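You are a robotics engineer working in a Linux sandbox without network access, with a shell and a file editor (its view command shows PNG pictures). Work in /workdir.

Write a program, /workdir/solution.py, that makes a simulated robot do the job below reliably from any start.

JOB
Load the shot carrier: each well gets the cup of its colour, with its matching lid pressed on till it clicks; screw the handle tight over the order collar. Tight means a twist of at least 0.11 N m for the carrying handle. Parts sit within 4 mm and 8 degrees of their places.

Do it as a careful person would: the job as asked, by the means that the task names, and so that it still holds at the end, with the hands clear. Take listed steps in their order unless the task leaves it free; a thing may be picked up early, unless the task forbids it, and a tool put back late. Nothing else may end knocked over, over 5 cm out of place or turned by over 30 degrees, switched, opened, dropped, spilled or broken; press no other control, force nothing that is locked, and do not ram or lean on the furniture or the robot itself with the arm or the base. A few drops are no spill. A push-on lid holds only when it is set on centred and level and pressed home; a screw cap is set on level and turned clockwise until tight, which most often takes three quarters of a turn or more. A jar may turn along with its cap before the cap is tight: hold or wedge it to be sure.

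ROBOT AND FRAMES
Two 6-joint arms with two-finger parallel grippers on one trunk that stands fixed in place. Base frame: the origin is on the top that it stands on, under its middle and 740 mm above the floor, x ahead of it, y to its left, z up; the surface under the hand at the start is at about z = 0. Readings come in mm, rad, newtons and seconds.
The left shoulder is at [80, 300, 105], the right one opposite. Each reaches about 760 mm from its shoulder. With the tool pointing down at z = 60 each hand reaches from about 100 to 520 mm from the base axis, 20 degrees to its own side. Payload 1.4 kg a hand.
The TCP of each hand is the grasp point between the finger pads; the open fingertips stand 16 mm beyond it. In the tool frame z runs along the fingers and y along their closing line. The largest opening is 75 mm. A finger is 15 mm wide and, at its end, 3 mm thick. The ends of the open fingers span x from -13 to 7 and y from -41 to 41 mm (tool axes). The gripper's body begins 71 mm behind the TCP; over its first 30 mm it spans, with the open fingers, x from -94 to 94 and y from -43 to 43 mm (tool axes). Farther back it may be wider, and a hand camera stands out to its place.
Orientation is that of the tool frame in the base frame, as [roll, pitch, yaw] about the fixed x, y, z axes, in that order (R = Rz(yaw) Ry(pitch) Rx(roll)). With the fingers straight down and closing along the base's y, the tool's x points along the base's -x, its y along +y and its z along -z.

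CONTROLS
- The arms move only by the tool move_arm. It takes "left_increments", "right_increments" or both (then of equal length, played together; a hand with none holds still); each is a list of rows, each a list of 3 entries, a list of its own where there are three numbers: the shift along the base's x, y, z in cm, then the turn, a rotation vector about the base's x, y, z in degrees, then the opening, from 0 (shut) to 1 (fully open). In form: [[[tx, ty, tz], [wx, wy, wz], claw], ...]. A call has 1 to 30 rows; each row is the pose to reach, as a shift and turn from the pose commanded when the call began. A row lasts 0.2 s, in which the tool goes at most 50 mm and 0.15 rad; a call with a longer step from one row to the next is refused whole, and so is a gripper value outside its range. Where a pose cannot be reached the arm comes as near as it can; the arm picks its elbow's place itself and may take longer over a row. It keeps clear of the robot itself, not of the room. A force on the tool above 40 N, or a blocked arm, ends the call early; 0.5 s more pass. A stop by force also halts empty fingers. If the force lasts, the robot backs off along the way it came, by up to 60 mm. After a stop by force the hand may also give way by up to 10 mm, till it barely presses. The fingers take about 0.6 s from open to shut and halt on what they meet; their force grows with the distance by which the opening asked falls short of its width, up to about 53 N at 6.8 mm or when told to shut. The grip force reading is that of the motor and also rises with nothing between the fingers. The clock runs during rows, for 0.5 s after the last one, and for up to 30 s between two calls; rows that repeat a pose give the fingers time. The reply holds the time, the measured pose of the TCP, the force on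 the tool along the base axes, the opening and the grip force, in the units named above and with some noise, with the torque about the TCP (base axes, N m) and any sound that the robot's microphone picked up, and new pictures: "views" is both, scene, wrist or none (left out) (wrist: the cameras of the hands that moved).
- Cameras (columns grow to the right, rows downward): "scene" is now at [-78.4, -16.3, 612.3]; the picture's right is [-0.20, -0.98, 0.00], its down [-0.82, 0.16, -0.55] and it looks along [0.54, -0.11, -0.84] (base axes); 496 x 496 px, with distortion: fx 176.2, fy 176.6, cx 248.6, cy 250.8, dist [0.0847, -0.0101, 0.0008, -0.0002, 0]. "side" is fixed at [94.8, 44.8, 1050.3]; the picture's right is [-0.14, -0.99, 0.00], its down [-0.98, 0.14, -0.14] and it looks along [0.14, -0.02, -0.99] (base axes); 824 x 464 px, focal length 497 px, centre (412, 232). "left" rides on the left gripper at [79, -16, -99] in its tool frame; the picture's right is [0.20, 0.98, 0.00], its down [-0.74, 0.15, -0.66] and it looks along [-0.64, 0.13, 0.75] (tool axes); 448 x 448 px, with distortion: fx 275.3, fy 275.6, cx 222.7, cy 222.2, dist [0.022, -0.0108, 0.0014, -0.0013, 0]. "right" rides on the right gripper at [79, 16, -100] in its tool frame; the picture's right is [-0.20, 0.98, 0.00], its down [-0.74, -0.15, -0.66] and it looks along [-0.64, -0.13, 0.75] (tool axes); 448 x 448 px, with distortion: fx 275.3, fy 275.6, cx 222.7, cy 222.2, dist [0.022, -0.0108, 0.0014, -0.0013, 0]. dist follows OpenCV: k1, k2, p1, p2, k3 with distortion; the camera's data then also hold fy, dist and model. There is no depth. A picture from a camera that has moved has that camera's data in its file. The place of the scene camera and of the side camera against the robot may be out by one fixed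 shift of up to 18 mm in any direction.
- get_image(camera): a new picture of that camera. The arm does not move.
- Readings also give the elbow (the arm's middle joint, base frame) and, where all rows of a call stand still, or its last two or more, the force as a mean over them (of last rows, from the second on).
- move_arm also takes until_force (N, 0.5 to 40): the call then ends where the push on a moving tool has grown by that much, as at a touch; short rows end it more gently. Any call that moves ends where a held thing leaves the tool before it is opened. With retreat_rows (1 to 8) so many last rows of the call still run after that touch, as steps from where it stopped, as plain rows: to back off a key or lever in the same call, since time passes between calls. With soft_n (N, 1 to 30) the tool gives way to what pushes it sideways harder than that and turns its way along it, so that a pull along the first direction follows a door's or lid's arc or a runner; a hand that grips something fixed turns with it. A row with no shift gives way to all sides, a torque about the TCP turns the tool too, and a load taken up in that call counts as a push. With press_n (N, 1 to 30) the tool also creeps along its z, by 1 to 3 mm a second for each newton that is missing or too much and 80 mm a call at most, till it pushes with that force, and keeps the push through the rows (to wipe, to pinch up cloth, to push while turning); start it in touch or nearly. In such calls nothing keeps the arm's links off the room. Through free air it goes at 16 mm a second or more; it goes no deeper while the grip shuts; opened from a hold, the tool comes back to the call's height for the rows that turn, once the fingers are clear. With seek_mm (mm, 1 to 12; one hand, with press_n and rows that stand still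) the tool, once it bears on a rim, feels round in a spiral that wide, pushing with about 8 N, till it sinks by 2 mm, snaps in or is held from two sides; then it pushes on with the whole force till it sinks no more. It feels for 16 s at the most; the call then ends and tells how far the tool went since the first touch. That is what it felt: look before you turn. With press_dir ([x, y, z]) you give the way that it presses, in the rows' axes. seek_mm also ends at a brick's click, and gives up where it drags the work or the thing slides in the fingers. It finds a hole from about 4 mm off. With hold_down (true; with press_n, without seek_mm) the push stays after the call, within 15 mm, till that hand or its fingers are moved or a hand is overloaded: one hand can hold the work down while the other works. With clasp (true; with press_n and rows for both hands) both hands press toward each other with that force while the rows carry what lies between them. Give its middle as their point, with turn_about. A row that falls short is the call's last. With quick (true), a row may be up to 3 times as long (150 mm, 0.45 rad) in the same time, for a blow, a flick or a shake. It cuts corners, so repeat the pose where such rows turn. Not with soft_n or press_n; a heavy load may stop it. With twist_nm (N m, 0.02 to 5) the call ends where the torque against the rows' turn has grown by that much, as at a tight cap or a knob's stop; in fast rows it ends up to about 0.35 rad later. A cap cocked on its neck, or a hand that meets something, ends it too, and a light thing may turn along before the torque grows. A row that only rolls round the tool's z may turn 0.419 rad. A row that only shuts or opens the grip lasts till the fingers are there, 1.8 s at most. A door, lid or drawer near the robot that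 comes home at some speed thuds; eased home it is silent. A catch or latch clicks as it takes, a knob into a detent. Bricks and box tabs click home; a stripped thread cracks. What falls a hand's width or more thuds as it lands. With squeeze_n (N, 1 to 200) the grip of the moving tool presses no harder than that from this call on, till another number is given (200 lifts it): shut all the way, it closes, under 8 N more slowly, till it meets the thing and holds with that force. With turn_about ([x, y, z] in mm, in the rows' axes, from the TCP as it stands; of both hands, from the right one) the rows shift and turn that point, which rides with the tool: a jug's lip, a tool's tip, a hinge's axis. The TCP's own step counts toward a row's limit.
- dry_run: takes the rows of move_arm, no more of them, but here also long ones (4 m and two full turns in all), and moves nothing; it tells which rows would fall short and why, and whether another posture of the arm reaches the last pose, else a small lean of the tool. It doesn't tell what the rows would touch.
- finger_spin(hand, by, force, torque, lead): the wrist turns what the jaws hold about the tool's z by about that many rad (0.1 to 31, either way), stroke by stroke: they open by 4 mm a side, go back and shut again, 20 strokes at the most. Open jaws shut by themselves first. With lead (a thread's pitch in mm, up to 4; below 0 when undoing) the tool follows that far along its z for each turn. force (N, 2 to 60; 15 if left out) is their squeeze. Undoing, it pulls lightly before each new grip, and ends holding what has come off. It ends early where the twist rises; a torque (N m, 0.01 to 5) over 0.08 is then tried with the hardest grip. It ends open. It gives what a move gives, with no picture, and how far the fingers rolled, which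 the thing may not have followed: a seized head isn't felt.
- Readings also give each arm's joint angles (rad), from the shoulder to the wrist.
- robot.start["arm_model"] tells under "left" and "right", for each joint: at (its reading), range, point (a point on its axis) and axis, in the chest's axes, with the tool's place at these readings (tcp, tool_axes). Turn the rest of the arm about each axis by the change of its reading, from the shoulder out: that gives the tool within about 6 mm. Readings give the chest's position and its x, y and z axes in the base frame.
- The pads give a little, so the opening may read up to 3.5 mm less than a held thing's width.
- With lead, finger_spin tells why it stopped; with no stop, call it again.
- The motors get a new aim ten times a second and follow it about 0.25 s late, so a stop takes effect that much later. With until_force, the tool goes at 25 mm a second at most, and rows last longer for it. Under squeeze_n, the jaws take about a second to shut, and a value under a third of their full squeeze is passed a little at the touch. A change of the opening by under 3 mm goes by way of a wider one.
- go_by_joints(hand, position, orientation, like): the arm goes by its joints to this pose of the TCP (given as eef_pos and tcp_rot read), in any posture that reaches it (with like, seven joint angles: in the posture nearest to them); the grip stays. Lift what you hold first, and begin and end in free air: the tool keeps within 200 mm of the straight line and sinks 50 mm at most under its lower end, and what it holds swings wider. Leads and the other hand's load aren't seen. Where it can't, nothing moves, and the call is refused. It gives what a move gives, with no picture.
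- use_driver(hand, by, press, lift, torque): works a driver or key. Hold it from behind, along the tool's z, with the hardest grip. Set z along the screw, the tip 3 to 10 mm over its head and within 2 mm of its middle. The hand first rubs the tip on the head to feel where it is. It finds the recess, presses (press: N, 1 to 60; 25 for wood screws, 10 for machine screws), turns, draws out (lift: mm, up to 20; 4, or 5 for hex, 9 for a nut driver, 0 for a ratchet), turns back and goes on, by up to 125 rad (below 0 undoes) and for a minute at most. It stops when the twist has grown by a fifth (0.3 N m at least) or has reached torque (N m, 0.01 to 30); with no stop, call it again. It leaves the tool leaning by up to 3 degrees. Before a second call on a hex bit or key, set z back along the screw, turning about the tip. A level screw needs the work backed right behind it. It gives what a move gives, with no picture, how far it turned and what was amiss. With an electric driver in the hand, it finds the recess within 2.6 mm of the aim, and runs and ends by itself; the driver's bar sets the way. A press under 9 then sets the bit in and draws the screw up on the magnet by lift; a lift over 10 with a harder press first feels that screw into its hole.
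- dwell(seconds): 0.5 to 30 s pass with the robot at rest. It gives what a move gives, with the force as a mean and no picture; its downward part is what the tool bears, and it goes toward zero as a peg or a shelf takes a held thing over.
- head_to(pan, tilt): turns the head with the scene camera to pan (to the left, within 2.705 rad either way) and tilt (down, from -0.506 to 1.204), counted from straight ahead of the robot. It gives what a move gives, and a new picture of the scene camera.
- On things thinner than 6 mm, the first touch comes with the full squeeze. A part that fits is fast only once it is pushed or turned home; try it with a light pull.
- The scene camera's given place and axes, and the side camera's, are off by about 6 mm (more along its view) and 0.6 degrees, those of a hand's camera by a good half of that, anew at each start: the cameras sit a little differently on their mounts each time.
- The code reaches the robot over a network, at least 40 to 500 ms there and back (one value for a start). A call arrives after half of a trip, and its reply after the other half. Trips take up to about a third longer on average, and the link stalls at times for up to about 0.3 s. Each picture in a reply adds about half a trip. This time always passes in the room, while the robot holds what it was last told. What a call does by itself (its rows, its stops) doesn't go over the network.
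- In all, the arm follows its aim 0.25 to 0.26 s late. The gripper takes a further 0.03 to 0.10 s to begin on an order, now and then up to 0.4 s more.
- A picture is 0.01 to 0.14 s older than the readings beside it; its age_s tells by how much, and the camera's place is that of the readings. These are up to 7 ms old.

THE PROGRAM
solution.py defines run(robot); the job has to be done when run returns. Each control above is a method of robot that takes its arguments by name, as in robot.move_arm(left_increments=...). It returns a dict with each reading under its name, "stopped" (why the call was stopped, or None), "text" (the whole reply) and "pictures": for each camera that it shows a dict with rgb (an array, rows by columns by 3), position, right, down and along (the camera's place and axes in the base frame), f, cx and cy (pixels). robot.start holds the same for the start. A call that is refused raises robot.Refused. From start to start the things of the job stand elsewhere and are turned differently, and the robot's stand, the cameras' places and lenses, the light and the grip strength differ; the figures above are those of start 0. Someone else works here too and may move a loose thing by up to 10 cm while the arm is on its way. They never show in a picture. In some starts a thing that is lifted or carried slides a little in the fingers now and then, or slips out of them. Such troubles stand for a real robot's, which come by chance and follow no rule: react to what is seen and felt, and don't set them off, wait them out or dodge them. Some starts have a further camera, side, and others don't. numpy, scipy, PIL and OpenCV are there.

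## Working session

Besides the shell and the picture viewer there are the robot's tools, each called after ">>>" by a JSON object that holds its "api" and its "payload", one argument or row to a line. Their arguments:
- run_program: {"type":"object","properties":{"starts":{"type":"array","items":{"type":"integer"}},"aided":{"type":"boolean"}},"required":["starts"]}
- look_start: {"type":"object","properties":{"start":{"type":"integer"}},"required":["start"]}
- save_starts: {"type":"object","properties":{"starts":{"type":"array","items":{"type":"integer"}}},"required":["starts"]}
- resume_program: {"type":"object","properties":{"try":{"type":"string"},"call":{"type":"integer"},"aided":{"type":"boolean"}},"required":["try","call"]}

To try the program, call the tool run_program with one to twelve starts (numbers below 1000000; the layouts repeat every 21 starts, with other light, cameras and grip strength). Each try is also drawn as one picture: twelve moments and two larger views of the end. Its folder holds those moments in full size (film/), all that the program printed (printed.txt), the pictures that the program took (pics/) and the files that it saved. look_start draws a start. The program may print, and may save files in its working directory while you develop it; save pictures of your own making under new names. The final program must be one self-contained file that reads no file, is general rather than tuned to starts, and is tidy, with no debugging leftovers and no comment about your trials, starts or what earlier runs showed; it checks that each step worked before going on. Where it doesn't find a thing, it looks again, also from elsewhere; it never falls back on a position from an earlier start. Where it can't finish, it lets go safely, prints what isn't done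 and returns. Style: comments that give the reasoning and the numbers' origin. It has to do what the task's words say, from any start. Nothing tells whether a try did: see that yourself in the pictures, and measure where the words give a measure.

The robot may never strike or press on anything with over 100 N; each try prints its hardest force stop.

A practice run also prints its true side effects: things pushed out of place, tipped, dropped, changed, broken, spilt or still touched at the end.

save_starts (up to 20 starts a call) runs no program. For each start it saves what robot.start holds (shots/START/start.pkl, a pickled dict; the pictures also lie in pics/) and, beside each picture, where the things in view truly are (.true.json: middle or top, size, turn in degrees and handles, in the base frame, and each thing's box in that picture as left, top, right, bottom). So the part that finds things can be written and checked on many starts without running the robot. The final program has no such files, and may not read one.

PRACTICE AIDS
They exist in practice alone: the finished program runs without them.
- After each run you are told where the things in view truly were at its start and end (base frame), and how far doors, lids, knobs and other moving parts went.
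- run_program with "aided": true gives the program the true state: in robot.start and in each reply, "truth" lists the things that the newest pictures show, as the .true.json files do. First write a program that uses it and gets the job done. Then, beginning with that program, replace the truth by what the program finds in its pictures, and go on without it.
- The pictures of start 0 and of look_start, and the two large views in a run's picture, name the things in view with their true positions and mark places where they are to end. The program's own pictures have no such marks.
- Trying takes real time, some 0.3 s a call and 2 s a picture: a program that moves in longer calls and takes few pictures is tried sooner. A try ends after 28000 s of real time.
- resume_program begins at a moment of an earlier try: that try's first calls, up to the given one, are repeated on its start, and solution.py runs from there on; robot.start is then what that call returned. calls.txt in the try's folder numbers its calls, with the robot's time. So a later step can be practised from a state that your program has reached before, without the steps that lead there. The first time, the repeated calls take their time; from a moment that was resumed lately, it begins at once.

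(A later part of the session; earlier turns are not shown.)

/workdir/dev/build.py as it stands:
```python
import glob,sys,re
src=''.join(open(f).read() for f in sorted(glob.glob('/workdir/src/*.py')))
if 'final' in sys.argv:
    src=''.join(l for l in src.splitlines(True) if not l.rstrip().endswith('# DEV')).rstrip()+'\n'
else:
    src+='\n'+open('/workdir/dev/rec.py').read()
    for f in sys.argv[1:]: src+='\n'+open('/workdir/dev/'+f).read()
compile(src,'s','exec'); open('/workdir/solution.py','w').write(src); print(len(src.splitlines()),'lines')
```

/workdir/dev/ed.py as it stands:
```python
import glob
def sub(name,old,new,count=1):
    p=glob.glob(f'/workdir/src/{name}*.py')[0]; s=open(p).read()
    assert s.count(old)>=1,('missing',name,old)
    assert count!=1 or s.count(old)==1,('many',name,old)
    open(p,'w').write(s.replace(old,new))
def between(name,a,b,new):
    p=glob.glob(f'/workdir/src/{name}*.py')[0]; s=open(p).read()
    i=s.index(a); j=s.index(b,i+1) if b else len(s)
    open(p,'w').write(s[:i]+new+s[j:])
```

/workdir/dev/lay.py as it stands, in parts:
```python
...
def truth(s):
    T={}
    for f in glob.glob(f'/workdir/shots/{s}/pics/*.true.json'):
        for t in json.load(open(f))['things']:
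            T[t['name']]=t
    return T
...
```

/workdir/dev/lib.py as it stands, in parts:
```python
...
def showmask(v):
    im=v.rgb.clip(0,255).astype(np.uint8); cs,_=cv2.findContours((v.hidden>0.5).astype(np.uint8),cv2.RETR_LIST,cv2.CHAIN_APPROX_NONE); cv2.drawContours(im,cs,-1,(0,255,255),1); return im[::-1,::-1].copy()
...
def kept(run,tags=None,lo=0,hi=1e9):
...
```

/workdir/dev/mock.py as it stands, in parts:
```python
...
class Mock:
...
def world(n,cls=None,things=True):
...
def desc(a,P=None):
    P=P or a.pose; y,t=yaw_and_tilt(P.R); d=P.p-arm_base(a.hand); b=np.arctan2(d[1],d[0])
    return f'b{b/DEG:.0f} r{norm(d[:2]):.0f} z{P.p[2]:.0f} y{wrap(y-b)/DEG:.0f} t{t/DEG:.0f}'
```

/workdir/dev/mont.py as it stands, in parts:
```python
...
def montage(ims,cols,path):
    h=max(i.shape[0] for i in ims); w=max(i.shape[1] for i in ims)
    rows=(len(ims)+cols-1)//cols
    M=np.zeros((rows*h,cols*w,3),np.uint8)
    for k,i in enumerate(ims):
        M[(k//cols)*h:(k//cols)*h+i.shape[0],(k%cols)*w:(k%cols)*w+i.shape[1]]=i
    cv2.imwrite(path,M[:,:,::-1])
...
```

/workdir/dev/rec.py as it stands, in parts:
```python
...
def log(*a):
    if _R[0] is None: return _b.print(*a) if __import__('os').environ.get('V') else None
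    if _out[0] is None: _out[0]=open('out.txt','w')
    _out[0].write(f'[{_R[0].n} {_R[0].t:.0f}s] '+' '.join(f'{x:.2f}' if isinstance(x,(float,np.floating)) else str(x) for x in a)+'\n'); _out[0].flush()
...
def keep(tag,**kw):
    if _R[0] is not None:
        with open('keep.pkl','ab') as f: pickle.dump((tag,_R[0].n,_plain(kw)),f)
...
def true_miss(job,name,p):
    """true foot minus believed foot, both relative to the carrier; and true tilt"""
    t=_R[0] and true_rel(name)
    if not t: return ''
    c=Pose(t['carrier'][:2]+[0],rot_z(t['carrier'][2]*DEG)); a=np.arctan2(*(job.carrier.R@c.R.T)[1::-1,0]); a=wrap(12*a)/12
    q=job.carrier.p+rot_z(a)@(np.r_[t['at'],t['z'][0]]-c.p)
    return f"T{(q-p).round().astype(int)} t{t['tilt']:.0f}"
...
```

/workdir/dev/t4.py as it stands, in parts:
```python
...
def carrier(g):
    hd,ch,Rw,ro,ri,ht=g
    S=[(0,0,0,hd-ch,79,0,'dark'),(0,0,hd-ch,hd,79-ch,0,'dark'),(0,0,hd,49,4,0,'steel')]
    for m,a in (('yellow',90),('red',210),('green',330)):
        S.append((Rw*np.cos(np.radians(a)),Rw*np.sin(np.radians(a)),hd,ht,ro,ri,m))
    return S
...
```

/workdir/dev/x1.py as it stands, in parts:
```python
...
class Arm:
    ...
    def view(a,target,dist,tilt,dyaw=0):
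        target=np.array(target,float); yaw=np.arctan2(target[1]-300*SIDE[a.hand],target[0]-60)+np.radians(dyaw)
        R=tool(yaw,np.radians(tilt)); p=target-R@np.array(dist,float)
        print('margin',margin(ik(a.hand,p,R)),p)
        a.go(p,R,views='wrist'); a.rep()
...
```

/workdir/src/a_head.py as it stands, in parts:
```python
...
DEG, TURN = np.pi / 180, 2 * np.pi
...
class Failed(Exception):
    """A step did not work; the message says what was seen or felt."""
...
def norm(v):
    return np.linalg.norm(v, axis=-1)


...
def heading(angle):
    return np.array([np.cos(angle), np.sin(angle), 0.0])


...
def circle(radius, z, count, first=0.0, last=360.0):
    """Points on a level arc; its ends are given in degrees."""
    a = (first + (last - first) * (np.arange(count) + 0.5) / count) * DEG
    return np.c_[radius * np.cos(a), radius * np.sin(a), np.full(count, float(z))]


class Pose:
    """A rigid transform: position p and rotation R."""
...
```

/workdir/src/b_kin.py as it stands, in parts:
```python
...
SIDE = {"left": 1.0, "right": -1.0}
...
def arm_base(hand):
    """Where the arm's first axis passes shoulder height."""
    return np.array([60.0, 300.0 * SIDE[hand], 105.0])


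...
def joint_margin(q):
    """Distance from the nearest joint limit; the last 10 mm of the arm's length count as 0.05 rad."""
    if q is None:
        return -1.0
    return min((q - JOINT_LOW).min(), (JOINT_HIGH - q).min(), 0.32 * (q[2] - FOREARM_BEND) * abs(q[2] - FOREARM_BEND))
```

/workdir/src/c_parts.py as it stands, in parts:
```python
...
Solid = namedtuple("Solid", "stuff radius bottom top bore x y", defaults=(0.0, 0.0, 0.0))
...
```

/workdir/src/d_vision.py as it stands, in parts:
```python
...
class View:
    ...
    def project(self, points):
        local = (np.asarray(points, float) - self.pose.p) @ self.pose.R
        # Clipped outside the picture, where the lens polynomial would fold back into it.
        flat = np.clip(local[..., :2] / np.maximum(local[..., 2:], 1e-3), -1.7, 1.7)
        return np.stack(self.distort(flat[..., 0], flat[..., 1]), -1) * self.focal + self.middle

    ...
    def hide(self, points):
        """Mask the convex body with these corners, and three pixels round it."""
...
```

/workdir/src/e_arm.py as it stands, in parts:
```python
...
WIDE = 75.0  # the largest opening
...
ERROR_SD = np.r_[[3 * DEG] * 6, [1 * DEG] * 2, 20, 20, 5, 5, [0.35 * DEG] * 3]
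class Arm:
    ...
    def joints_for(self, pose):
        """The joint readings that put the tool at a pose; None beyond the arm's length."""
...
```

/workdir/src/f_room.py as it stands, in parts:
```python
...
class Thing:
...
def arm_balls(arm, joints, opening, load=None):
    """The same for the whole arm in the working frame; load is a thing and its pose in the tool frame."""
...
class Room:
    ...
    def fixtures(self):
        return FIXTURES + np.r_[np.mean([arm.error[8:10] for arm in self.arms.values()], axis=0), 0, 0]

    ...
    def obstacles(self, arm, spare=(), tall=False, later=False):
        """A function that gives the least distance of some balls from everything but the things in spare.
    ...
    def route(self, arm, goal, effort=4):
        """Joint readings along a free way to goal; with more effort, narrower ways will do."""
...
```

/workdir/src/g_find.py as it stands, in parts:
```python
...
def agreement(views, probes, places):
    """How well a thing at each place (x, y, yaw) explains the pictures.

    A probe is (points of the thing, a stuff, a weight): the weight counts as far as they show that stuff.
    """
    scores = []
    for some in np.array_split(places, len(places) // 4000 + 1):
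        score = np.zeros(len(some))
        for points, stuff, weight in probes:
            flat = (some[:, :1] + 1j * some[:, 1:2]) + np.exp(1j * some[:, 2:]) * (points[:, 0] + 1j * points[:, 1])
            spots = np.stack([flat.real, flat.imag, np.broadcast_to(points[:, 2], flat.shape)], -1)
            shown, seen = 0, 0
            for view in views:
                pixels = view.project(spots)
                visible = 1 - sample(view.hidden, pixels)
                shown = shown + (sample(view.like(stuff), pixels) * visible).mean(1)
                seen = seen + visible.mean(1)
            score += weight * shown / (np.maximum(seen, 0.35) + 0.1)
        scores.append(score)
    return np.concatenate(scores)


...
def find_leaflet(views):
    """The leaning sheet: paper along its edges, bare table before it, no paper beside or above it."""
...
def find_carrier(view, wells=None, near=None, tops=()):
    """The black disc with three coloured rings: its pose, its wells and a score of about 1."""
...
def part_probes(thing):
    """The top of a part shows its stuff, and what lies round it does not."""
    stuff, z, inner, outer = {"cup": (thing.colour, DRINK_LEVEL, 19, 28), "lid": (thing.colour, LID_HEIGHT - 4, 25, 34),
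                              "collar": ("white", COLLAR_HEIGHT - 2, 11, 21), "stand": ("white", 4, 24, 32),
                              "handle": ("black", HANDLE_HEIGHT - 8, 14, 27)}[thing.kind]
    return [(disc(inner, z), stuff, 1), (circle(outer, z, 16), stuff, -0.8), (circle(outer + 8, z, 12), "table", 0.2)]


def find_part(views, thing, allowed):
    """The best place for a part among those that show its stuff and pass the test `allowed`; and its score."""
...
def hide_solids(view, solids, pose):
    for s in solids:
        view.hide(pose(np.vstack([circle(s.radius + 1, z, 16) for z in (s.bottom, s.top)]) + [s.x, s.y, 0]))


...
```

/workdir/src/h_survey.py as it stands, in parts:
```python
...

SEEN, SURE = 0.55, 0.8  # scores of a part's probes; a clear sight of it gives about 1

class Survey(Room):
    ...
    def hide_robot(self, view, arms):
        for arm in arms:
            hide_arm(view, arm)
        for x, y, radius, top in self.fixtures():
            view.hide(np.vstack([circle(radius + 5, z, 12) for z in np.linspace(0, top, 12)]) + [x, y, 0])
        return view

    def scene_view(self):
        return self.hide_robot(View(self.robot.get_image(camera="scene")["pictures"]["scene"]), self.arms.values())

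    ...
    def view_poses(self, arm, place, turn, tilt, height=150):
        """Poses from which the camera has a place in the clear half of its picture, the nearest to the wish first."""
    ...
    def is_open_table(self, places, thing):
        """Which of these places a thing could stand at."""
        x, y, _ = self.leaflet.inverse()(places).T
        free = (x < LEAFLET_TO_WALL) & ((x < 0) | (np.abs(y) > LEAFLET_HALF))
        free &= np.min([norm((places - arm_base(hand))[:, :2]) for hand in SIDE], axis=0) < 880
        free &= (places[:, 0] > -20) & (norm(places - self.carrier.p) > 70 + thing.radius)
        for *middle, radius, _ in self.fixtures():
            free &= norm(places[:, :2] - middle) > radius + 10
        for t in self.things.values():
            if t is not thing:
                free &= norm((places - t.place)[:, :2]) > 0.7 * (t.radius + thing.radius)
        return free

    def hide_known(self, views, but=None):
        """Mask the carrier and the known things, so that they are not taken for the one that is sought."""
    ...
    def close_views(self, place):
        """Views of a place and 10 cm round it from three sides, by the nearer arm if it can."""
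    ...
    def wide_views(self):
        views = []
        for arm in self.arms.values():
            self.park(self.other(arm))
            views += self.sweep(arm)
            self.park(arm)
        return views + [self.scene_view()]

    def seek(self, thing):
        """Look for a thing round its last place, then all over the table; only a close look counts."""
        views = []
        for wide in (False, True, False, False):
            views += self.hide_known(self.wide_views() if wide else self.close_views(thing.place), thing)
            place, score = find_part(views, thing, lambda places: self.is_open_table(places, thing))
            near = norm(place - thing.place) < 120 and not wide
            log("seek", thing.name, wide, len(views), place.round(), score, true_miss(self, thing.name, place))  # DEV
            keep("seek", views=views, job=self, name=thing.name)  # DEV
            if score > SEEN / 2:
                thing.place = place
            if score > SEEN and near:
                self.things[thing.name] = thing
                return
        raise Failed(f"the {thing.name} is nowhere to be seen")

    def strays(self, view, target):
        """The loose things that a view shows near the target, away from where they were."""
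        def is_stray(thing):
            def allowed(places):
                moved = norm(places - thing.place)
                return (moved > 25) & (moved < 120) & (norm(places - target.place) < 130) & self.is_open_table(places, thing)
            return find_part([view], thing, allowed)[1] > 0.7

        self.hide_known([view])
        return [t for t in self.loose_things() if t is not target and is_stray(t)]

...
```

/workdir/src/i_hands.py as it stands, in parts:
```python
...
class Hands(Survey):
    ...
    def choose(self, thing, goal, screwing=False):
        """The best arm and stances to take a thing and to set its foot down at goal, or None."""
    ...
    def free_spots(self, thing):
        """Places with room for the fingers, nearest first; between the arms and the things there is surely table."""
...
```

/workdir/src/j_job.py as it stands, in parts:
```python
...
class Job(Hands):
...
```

```bash
cd /workdir/dev; ./o 17:3 | cut -c1-170 | head; ./o 17:4 | cut -c1-170 | head -30; ./o 17:7 | cut -c1-170 | head -5;  cat ../runs/017_start3/calls.txt | cut -c1-100 | head
cat > t26.py <<'EOF'
from mock import *
for n in (3,7,10):
    job=world(n,Job,False); a=job.arms['left']
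    print(desc(a))
    gap=job.obstacles(a,tall=True)
    for pose in list(job.view_poses(a,job.carrier.p,0,12))[:4]:
        j=a.joints_for(pose)
        try: job.route(a,pose,effort=3); r='ok'
        except Failed as e: r=e
        print(desc(a,pose),joint_margin(j),j is not None and gap(arm_balls(a,j,WIDE)),r)
EOF
python3 t26.py
```

```text
== /workdir/runs/017_start3/out.txt
[6 8s] carrier moved [849.5 -137. 0. ] [849.5 -137. 0. ] 0
[7 8s] carrier moved [849.5 -137. 0. ] [849.5 -137. 0. ] 0
[8 8s] carrier moved [849.5 -137. 0. ] [849.5 -137. 0. ] 0
[8 8s] STOPPED the left camera does not see the carrier well
== /workdir/runs/017_start4/out.txt
[9 20s] calibration view left 0 12 0.17 68 [-39.9 34.4 32.3]
[11 23s] calibration view left 45 0 0.14 80 [-43.3 -9. 17.3]
[13 26s] calibration view left 50 28 0.10 47 [-10.6 -1.5 0.8]
[15 29s] calibration view left 0 34 0.14 57 [-89.7 49.1 15.1]
[17 32s] calibration view left -50 28 0.15 60 [-44.4 37.5 29.6]
[19 34s] calibration view left -45 0 0.15 89 [8.3 -16.3 -12. ]
[22 43s] carrier moved [658.5 -253.5 0. ] [658.5 -253.5 0. ] 0
[25 53s] calibration view left 0 12 0.15 63 [-19.4 6.1 9.6]
[27 56s] calibration view left 45 0 0.14 83 [4.7 -14.1 -9.5]
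[29 58s] calibration view left 50 28 0.16 66 [-42. 37.2 33.5]
[31 61s] calibration view left 0 34 0.17 66 [61.7 154.8 6.4]
[33 64s] calibration view left -50 28 0.16 66 [-44.2 35.7 28.4]
[35 67s] calibration view left -45 0 0.14 83 [3.7 -12. -10.8]
[38 75s] carrier moved [658.5 -253.5 0. ] [658.5 -253.5 0. ] 0
[41 85s] calibration view left 0 12 0.17 68 [-45. 38. 35.5]
[43 88s] calibration view left 45 0 0.14 76 [-35.5 -14.6 12.8]
[45 91s] calibration view left 50 28 0.16 62 [-47. 40.7 36.3]
[47 94s] calibration view left 0 34 0.09 35 [39.1 158.4 14.8]
[49 96s] calibration view left -50 28 0.15 55 [-49.7 41.9 32.8]
[51 99s] calibration view left -45 0 0.15 87 [5.2 -13.6 -12.4]
[54 108s] carrier moved [658.5 -253.5 0. ] [658.5 -253.5 0. ] 0
[54 108s] STOPPED the left camera does not see the carrier well
== /workdir/runs/017_start7/out.txt
[5 3s] carrier moved [256.5 152.75 0. ] [256.5 152.75 0. ] 0
[6 3s] carrier moved [256.5 152.75 0. ] [256.5 152.75 0. ] 0
[7 3s] carrier moved [256.5 152.25 0. ] [256.5 152.75 0. ] 0
[7 3s] STOPPED the left camera does not see the carrier well
1 1.5 s move_arm
2 2.9 s move_arm
3 3.2 s get_image
4 7.5 s move_arm
5 7.8 s get_image
6 8.6 s get_image
7 9.2 s get_image
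8 9.8 s get_image
b30 r200 z170 y0 t15
b-53 r362 z150 y-3 t12 0.256150634209956 30.036611045553997 ok
b-53 r338 z150 y-3 t20 0.46197396623362263 29.731875069829186 ok
b-53 r362 z150 y-3 t12 0.256150634209956 30.036611045553997 ok
b-53 r337 z190 y-3 t12 0.1155864722235691 60.97399617932081 ok
b30 r200 z170 y-0 t15
b-35 r204 z150 y-5 t12 0.2731297751128934 30.036611045554025 ok
b-34 r179 z150 y-5 t20 0.33385599057202375 29.73187506982913 ok
b-35 r204 z150 y-5 t12 0.2731297751128934 30.036611045554025 ok
b-34 r178 z190 y-5 t12 0.08980972548944299 58.55272879043852 ok
b30 r200 z170 y0 t15
b-43 r403 z150 y-2 t12 0.174753363014728 30.03661104555394 ok
b-43 r378 z150 y-3 t20 0.4324335061285032 29.731875069829243 ok
b-43 r403 z150 y-2 t12 0.174753363014728 30.03661104555394 ok
b-43 r377 z190 y-3 t12 0.043290234065938904 54.08351796755281 ok
```

```bash
cd /workdir/dev; cat > t26.py <<'EOF'
from mock import *
ims=[]
for n in (3,7,10):
    job=Job(Mock(n)); v=job.scene_view(); ims.append(showmask(v)[::-1,::-1].copy()); print(find_leaflet([v])[0].p, find_carrier(v)[0].p)
montage(ims,3,'../out/m.png')
EOF
python3 t26.py
```

```text
[ 726.5 -241.5    0. ] [ 849.5 -137.     0. ]
[196.75 496.75   0.  ] [256.5  152.25   0.  ]
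[ 771.5 -290.5    0. ] [156.25 -32.     0.  ]
```

View /workdir/out/m.png

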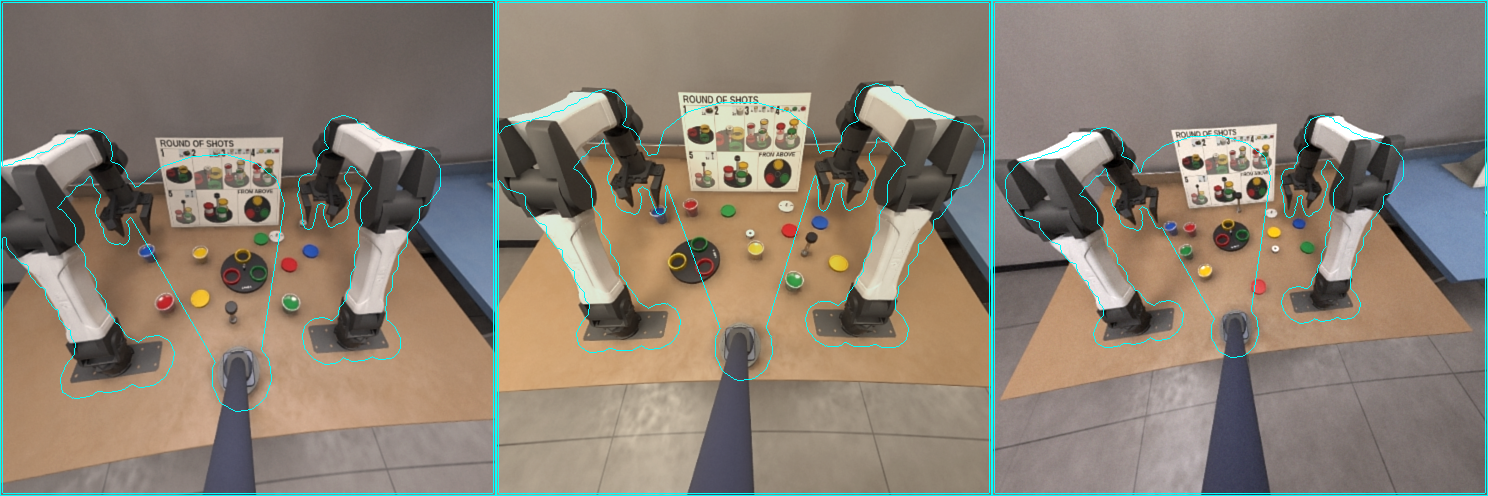

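```bash
cd /workdir/dev; python3 - <<'EOF'
from ed import *
sub('h_','''        for x, y, radius, top in self.fixtures():
            view.hide(np.vstack([circle(radius + 5, z, 12) for z in np.linspace(0, top, 12)]) + [x, y, 0])
''','''        for x, y, radius, top in self.fixtures()[1:]:  # the mast leans away from the table and hides none of it
            hide_solids(view, [Solid("plain", radius + 4, 0, top)], Pose([x, y, 0]))
''')
EOF
cat > t26.py <<'EOF'
from mock import *
import os
for n in sorted(int(d) for d in os.listdir('../shots')):
    job=Job(Mock(n)); v=job.scene_view(); T=truth(n); l=T['leaflet']; ly=np.radians(l['yaw']+90)
    e=norm(find_leaflet([v])[0].p-(np.r_[l['centre'][:2],0]-96.5*heading(ly))), norm(find_carrier(v)[0].p[:2]-T['shot carrier']['centre'][:2])
    print(n,np.round(e),end='; ')
EOF
python3 t26.py; echo; ./o 17:18 | grep -E "==|found|seek|stray|FAILED|slid|search|moved|relay|DONE|plan|!" | cut -c1-130 | head -60
```

```text
0 [16. 11.]; 1 [15. 16.]; 2 [7. 6.]; 3 [17.  8.]; 4 [6. 3.]; 5 [33. 24.]; 6 [14.  4.]; 7 [19. 12.]; 8 [13.  5.]; 9 [8. 0.]; 10 [18. 11.]; 11 [11.  5.]; 12 [13.  5.]; 13 [15.  9.]; 14 [26. 20.]; 15 [7. 7.]; 16 [3. 7.]; 17 [4. 7.]; 18 [39. 27.]; 19 [1. 9.]; 20 [20. 11.]; 21 [34. 20.]; 22 [17.  7.]; 23 [20. 10.]; 24 [14.  8.]; 25 [14. 12.]; 26 [33. 19.]; 27 [22. 25.]; 28 [6. 5.]; 29 [18.  8.]; 30 [19. 11.]; 31 [22. 15.]; 32 [11.  7.]; 33 [8. 9.]; 34 [22. 16.]; 35 [5. 4.]; 36 [9. 6.]; 37 [9. 4.]; 38 [20. 13.]; 39 [12.  9.]; 
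== /workdir/runs/017_start18/out.txt
[55 120s] found collar [366. 86. 0.] 1.12 T[0 0 0] t0
[55 120s] found blue lid [417. -116. 0.] 1.07 T[6 0 0] t0
[55 120s] found stand [504. -8. 0.] 1.01 
[55 120s] found green lid [238. 216. 0.] 1.00 T[1 -1 0] t0
[55 120s] found red lid [183. -100. 0.] 0.94 T[1 -1 0] t0
[55 120s] found handle [35. -329. 0.] 0.85 T[383 112 0] t0
[55 120s] found red cup [194. 375. 0.] 0.85 T[-9 14 0] t0
[55 120s] found green cup [156. 109. 0.] 0.84 T[2 1 0] t0
[55 120s] found yellow cup [240. 308. 0.] 0.80 T[2 -1 0] t0
[55 120s] found yellow lid [606. -147. 0.] 0.73 T[14 -10 0] t0
[55 120s] found blue cup [444. 443. 0.] 0.70 T[-1 1 0] t0
[62 144s] seek yellow cup False 3 [242. 306. 0.] 0.94 T[0 1 0] t0
[68 161s] seek yellow lid False 3 [616. -158. 0.] 1.02 T[4 0 0] t0
[68 161s] plan collar 27.12 left 20.00 -34.97 51.00 -3.66
[89 221s] plan green cup 12.83 left 10.00 -63.22 74.00 3.42
[108 274s] plan yellow cup 14.55 left 10.00 -58.03 74.00 -15.20
[129 330s] plan red cup 19.11 left 0.00 79.25 74.00 -18.97
[132 343s] FAILED the red cup is not where it was
[141 368s] seek red cup False 3 [272. 422. 0.] 0.75 T[-1 0 0] t0
[141 368s] plan red cup 12.83 left 10.00 39.94 74.00 -18.97
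[166 436s] plan green lid 18.08 left 15.00 -5.40 75.00 -6.69
[192 502s] ! move_arm {heard: snap}
[196 510s] FAILED no arm can take the yellow lid to the carrier
[204 538s] seek yellow lid False 3 [616. -157. 0.] 1.04 T[6 1 0] t0
[204 538s] FAILED no arm can take the yellow lid to the carrier
[210 562s] seek yellow lid False 3 [617. -158. 0.] 1.04 T[5 2 0] t0
[210 562s] FAILED no arm can take the yellow lid to the carrier
[216 586s] seek yellow lid False 3 [616. -158. 0.] 1.03 T[5 2 0] t0
[216 586s] FAILED no arm can take the yellow lid to the carrier
[222 609s] seek yellow lid False 3 [616. -158. 0.] 1.03 T[6 2 0] t0
[222 609s] FAILED no arm can take the yellow lid to the carrier
[228 633s] seek yellow lid False 3 [616. -157. 0.] 1.03 T[6 1 0] t0
[228 633s] FAILED no arm can take the yellow lid to the carrier
[234 656s] seek yellow lid False 3 [616. -157. 0.] 1.03 T[6 1 0] t0
[234 656s] FAILED no arm can take the yellow lid to the carrier
```

View /workdir/runs/017_start18/film.png

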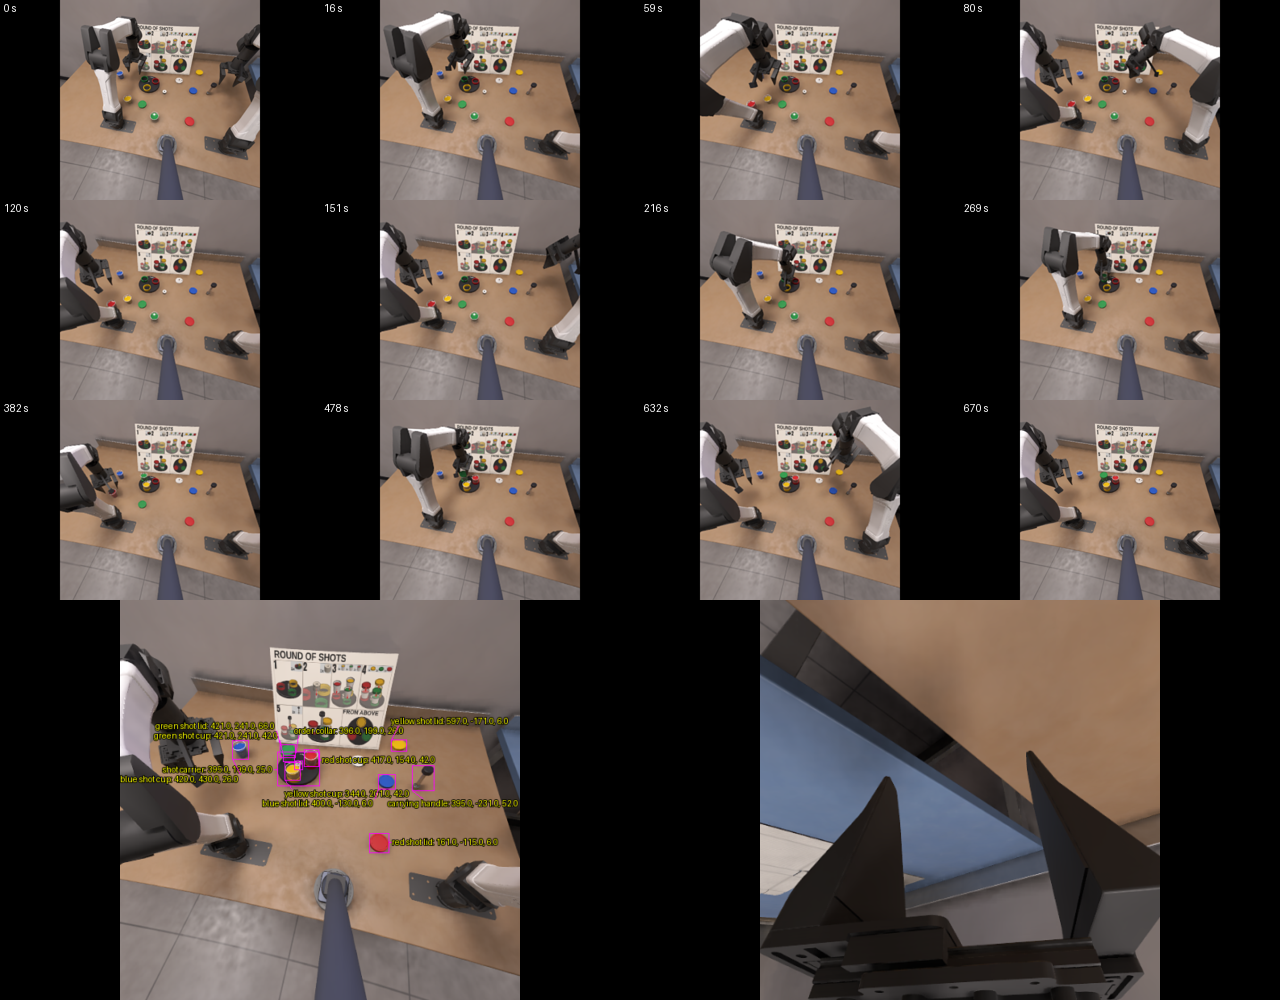

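```bash
cd /workdir/dev; cat t23.py; cat > t27.py <<'EOF'
from mock import *
k=kept('17:18',['survey'])[0]; job=k.job; th=Thing('handle',None,np.zeros(3))
for p in ([35,-329,0],[418,-217,0]):
    print([round(float(agreement([v],part_probes(th),np.array([p],float))[0]),2) for v in k.views], agreement(k.views,part_probes(th),np.array([p],float)))
ims=[]
for v in k.views:
    if agreement([v],part_probes(th),np.array([[35,-329,0.]]))[0]>0.1:
        im=showmask(v)[::-1,::-1].copy(); cv2.circle(im,tuple(v.project([35,-329,96]).astype(int)),8,(255,0,255),1); ims.append(im[:448,:448])
montage(ims,3,'../out/m.png')
for n in range(21):
    T=truth(n); d=sorted((round(min(norm(np.array(t['centre'][:2])-arm_base(h)[:2]) for h in SIDE)),k) for k,t in T.items()); print(n,d[0],min(t['centre'][0] for t in T.values()),end='; ')
EOF
python3 t27.py
```

```text
from lib import *
for r in sys.argv[1:]:
  for d in sorted(glob.glob(f'/workdir/runs/{int(r):03d}_*')):
    n=int(d.split('start')[1]); K=kept(f'{r}:{n}',['survey'])
    if not K: continue
    k=K[0]; job=k.job; T=truth(n%21); c=T['shot carrier']; off=job.carrier.p[:2]-c['centre'][:2]
    if int(r)<=15:
        for v in k.views:
            own=[a for a in job.arms.values() if hasattr(v,'joints') and norm((a.pose_at(v.joints)*a.mount).p-v.pose.p)<1]
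            job.hide_robot(v,[a for a in job.arms.values() if a not in own])
    wanted=[Thing(kind,colour,np.zeros(3)) for kind in ("cup","lid") for colour in COLOURS]+[Thing(kind,None,np.zeros(3)) for kind in ("collar","handle","stand")]
    o=[]
    for t,s in job.identify(k.views,wanted).items():
        tt=[v for kk,v in T.items() if kindof(kk)==(t.kind,t.colour)]
        e=norm(t.place[:2]-off-tt[0]['centre'][:2]) if tt else 0
        if e>18 or s<0.8 or t.kind=='handle': o.append(f'{t.name} {s:.2f} e{e:.0f}')
    print(r,n,'; '.join(o))
[0.0, 0.0, 0.0, 0.0, 0.0, 0.0, 0.0, 0.0, 0.0, 0.0, 0.0, 0.0, 0.0, 0.0, 0.0, 0.0, 0.0, 0.0, 0.0, 0.0, 0.0, 0.0, 0.86] [0.86]
[0.0, 0.0, 0.0, 0.0, 0.0, 0.0, 0.0, 0.65, 0.0, 0.0, 0.0, 0.0, 0.0, 0.0, 0.0, 0.0, 0.0, 0.0, 0.0, 0.11, 0.82, 0.0, 0.25] [0.6]
0 (163, 'yellow shot cup') 203.0; 1 (143, 'carrying handle') 76.0; 2 (116, 'carrying handle') 143.0; 3 (162, 'red shot cup') 129.0; 4 (218, 'yellow shot cup') 245.0; 5 (148, 'green shot cup') 203.0; 6 (156, 'green shot cup') 72.0; 7 (176, 'yellow shot lid') 164.0; 8 (164, 'carrying handle') 51.0; 9 (174, 'red shot lid') 173.0; 10 (211, 'green shot lid') 128.0; 11 (238, 'yellow shot cup') 152.0; 12 (142, 'red shot lid') 90.0; 13 (183, 'green shot lid') 162.0; 14 (156, 'yellow shot cup') 200.0; 15 (217, 'red shot lid') 148.0; 16 (243, 'yellow shot cup') 201.0; 17 (214, 'yellow shot cup') 226.0; 18 (127, 'red shot cup') 135.0; 19 (147, 'green shot cup') 188.0; 20 (148, 'green shot cup') 182.0; 
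```

View /workdir/out/m.png

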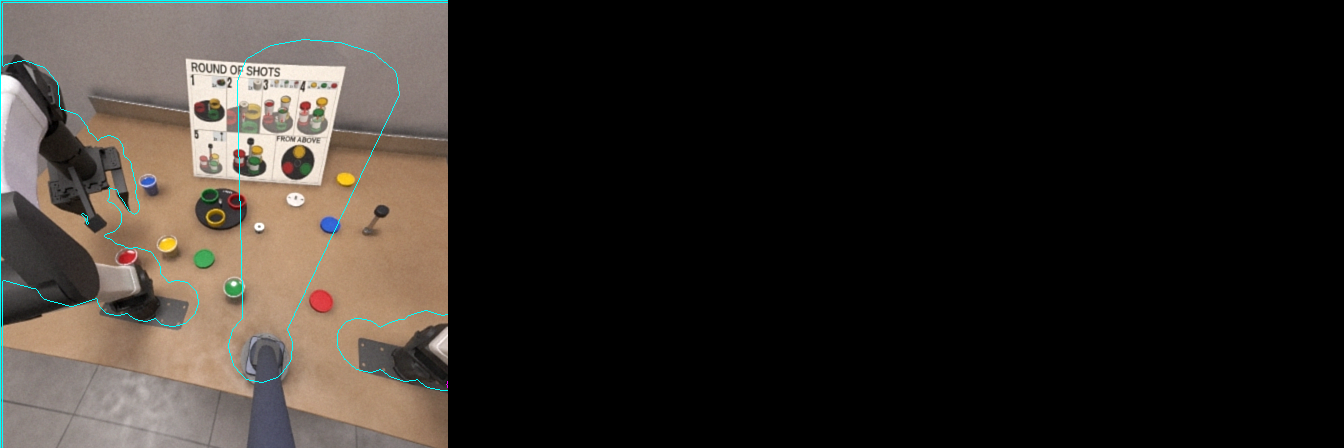

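```bash
cd /workdir/dev; python3 - <<'EOF'
from ed import *
sub('g_','''            score += weight * shown / (np.maximum(seen, 0.35) + 0.1)
''','''            # The last term discounts what only one of many views shows.
            score += weight * shown / (np.maximum(seen, 0.35) + 0.1 * min(len(views), 4))
''')
sub('h_','SEEN, SURE = 0.55, 0.8 ','SEEN, SURE = 0.5, 0.78 ')
sub('h_','''        free &= np.min([norm((places - arm_base(hand))[:, :2]) for hand in SIDE], axis=0) < 880
''','''        reach = np.min([norm((places - arm_base(a.hand) - a.error[8:11])[:, :2]) for a in self.arms.values()], axis=0)
        free &= (reach > 90) & (reach < 880)
''')
between('h_','    def seek(self, thing):','    def strays(','''    def seek(self, thing):
        """Look for a thing round its last place, then all over the table; only a close look counts."""
        def allowed(places):
            return self.is_open_table(places, thing) & np.all([norm(places - p) > 30 for p in refuted], axis=0)

        wide, refuted = [], []
        for _ in range(4):
            close = self.hide_known(self.close_views(thing.place), thing)
            place, score = find_part(close, thing, lambda p: self.is_open_table(p, thing) & (norm(p - thing.place) < 140))
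            log("seek", thing.name, len(wide), len(close), place.round(), score, true_miss(self, thing.name, place))  # DEV
            keep("seek", views=close, job=self, name=thing.name)  # DEV
            if score > SEEN:
                thing.place, self.things[thing.name] = place, thing
                return
            refuted.append(thing.place)
            wide = (wide or self.hide_known(self.wide_views(), thing)) + close
            place, score = find_part(wide, thing, allowed)
            log("seek wide", place.round(), score, true_miss(self, thing.name, place))  # DEV
            if score < SEEN / 2:
                break
            thing.place = place
        thing.place = refuted[0]
        raise Failed(f"the {thing.name} is nowhere to be seen")

''')
EOF
python3 t23.py 15 17
cat > t28.py <<'EOF'
from mock import *
k=[k for k in kept('17:18',['load']) if k.name=='yellow lid'][0]; job=k.job; th=job.things[k.name]; job.things['handle'].place=np.array([418,-217,0.])
goal=job.carrier(k.seat); print(job.choose(th,goal), job.leaflet.p, job.arms['right'].error/ERROR_SD)
sp=job.free_spots(th); print(len(sp))
si=copy.copy(th)
for spot in sp[::len(sp)//14+1]:
    si.place=spot; a=job.choose(th,spot); b=job.choose(si,goal); print(spot,*[p and (p.arm.hand,round(p.tilt/DEG),round(p.cost)) for p in (a,b)])
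EOF
python3 t28.py
```

```text
15 12 handle 0.90 e4; red cup 0.78 e5; green cup 0.76 e1; blue cup 0.66 e4
15 2 handle 0.81 e5; red cup 0.79 e6; blue cup 0.69 e9
15 5 handle 0.89 e14; red lid 0.80 e13; red cup 0.77 e12; blue cup 0.66 e14; green cup 0.66 e17
15 8 blue cup 0.76 e4; red cup 0.72 e4; handle 0.62 e13
None [552.   60.5   0. ] [-0.2  -0.11  0.17  0.32 -0.1   0.48 -0.39 -0.1   1.28  0.88 -0.24 -0.65  0.   -0.13  0.19]
136
[ 480. -180.    0.] None ('left', 45, 37)
[ 330. -180.    0.] None ('left', 30, 21)
[ 300. -150.    0.] None ('left', 20, 18)
[300. -30.   0.] None ('left', 15, 18)
[330.  60.   0.] None ('left', 15, 18)
[270.  30.   0.] None ('left', 15, 18)
[270.  90.   0.] None ('left', 15, 18)
[210.  60.   0.] None ('left', 15, 18)
[270. 180.   0.] None ('left', 15, 18)
[150.  60.   0.] None ('left', 15, 18)
[210. 210.   0.] None ('left', 15, 18)
[180. 210.   0.] None ('left', 10, 19)
[270. 330.   0.] None ('left', 15, 18)
[150. 270.   0.] None NoneTraceback (most recent call last):
  File "/workdir/dev/t23.py", line 4, in <module>
    n=int(d.split('start')[1]); K=kept(f'{r}:{n}',['survey'])
                                  ~~~~^^^^^^^^^^^^^^^^^^^^^^^
  File "/workdir/dev/lib.py", line 40, in kept
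    with open(rundir(run)+'/keep.pkl','rb') as f:
         ~~~~^^^^^^^^^^^^^^^^^^^^^^^^^^^^^^
FileNotFoundError: [Errno 2] No such file or directory: '/workdir/runs/017_start10/keep.pkl'
```

```bash
cd /workdir/dev; python3 build.py; cat > s <<'EOF'
#!/bin/bash
./o $1 | grep -E "==|seek|stray|FAILED|slid|search|moved|relay|DONE|STOPPED|Error|!|found.*T\[[^]]*[0-9]{2}" | grep -v "heard: snap}" | sed 's#/workdir/runs/##' | cut -c1-${3:-130} | head -${2:-90}
EOF
chmod +x s
```

```text
1657 lines
```

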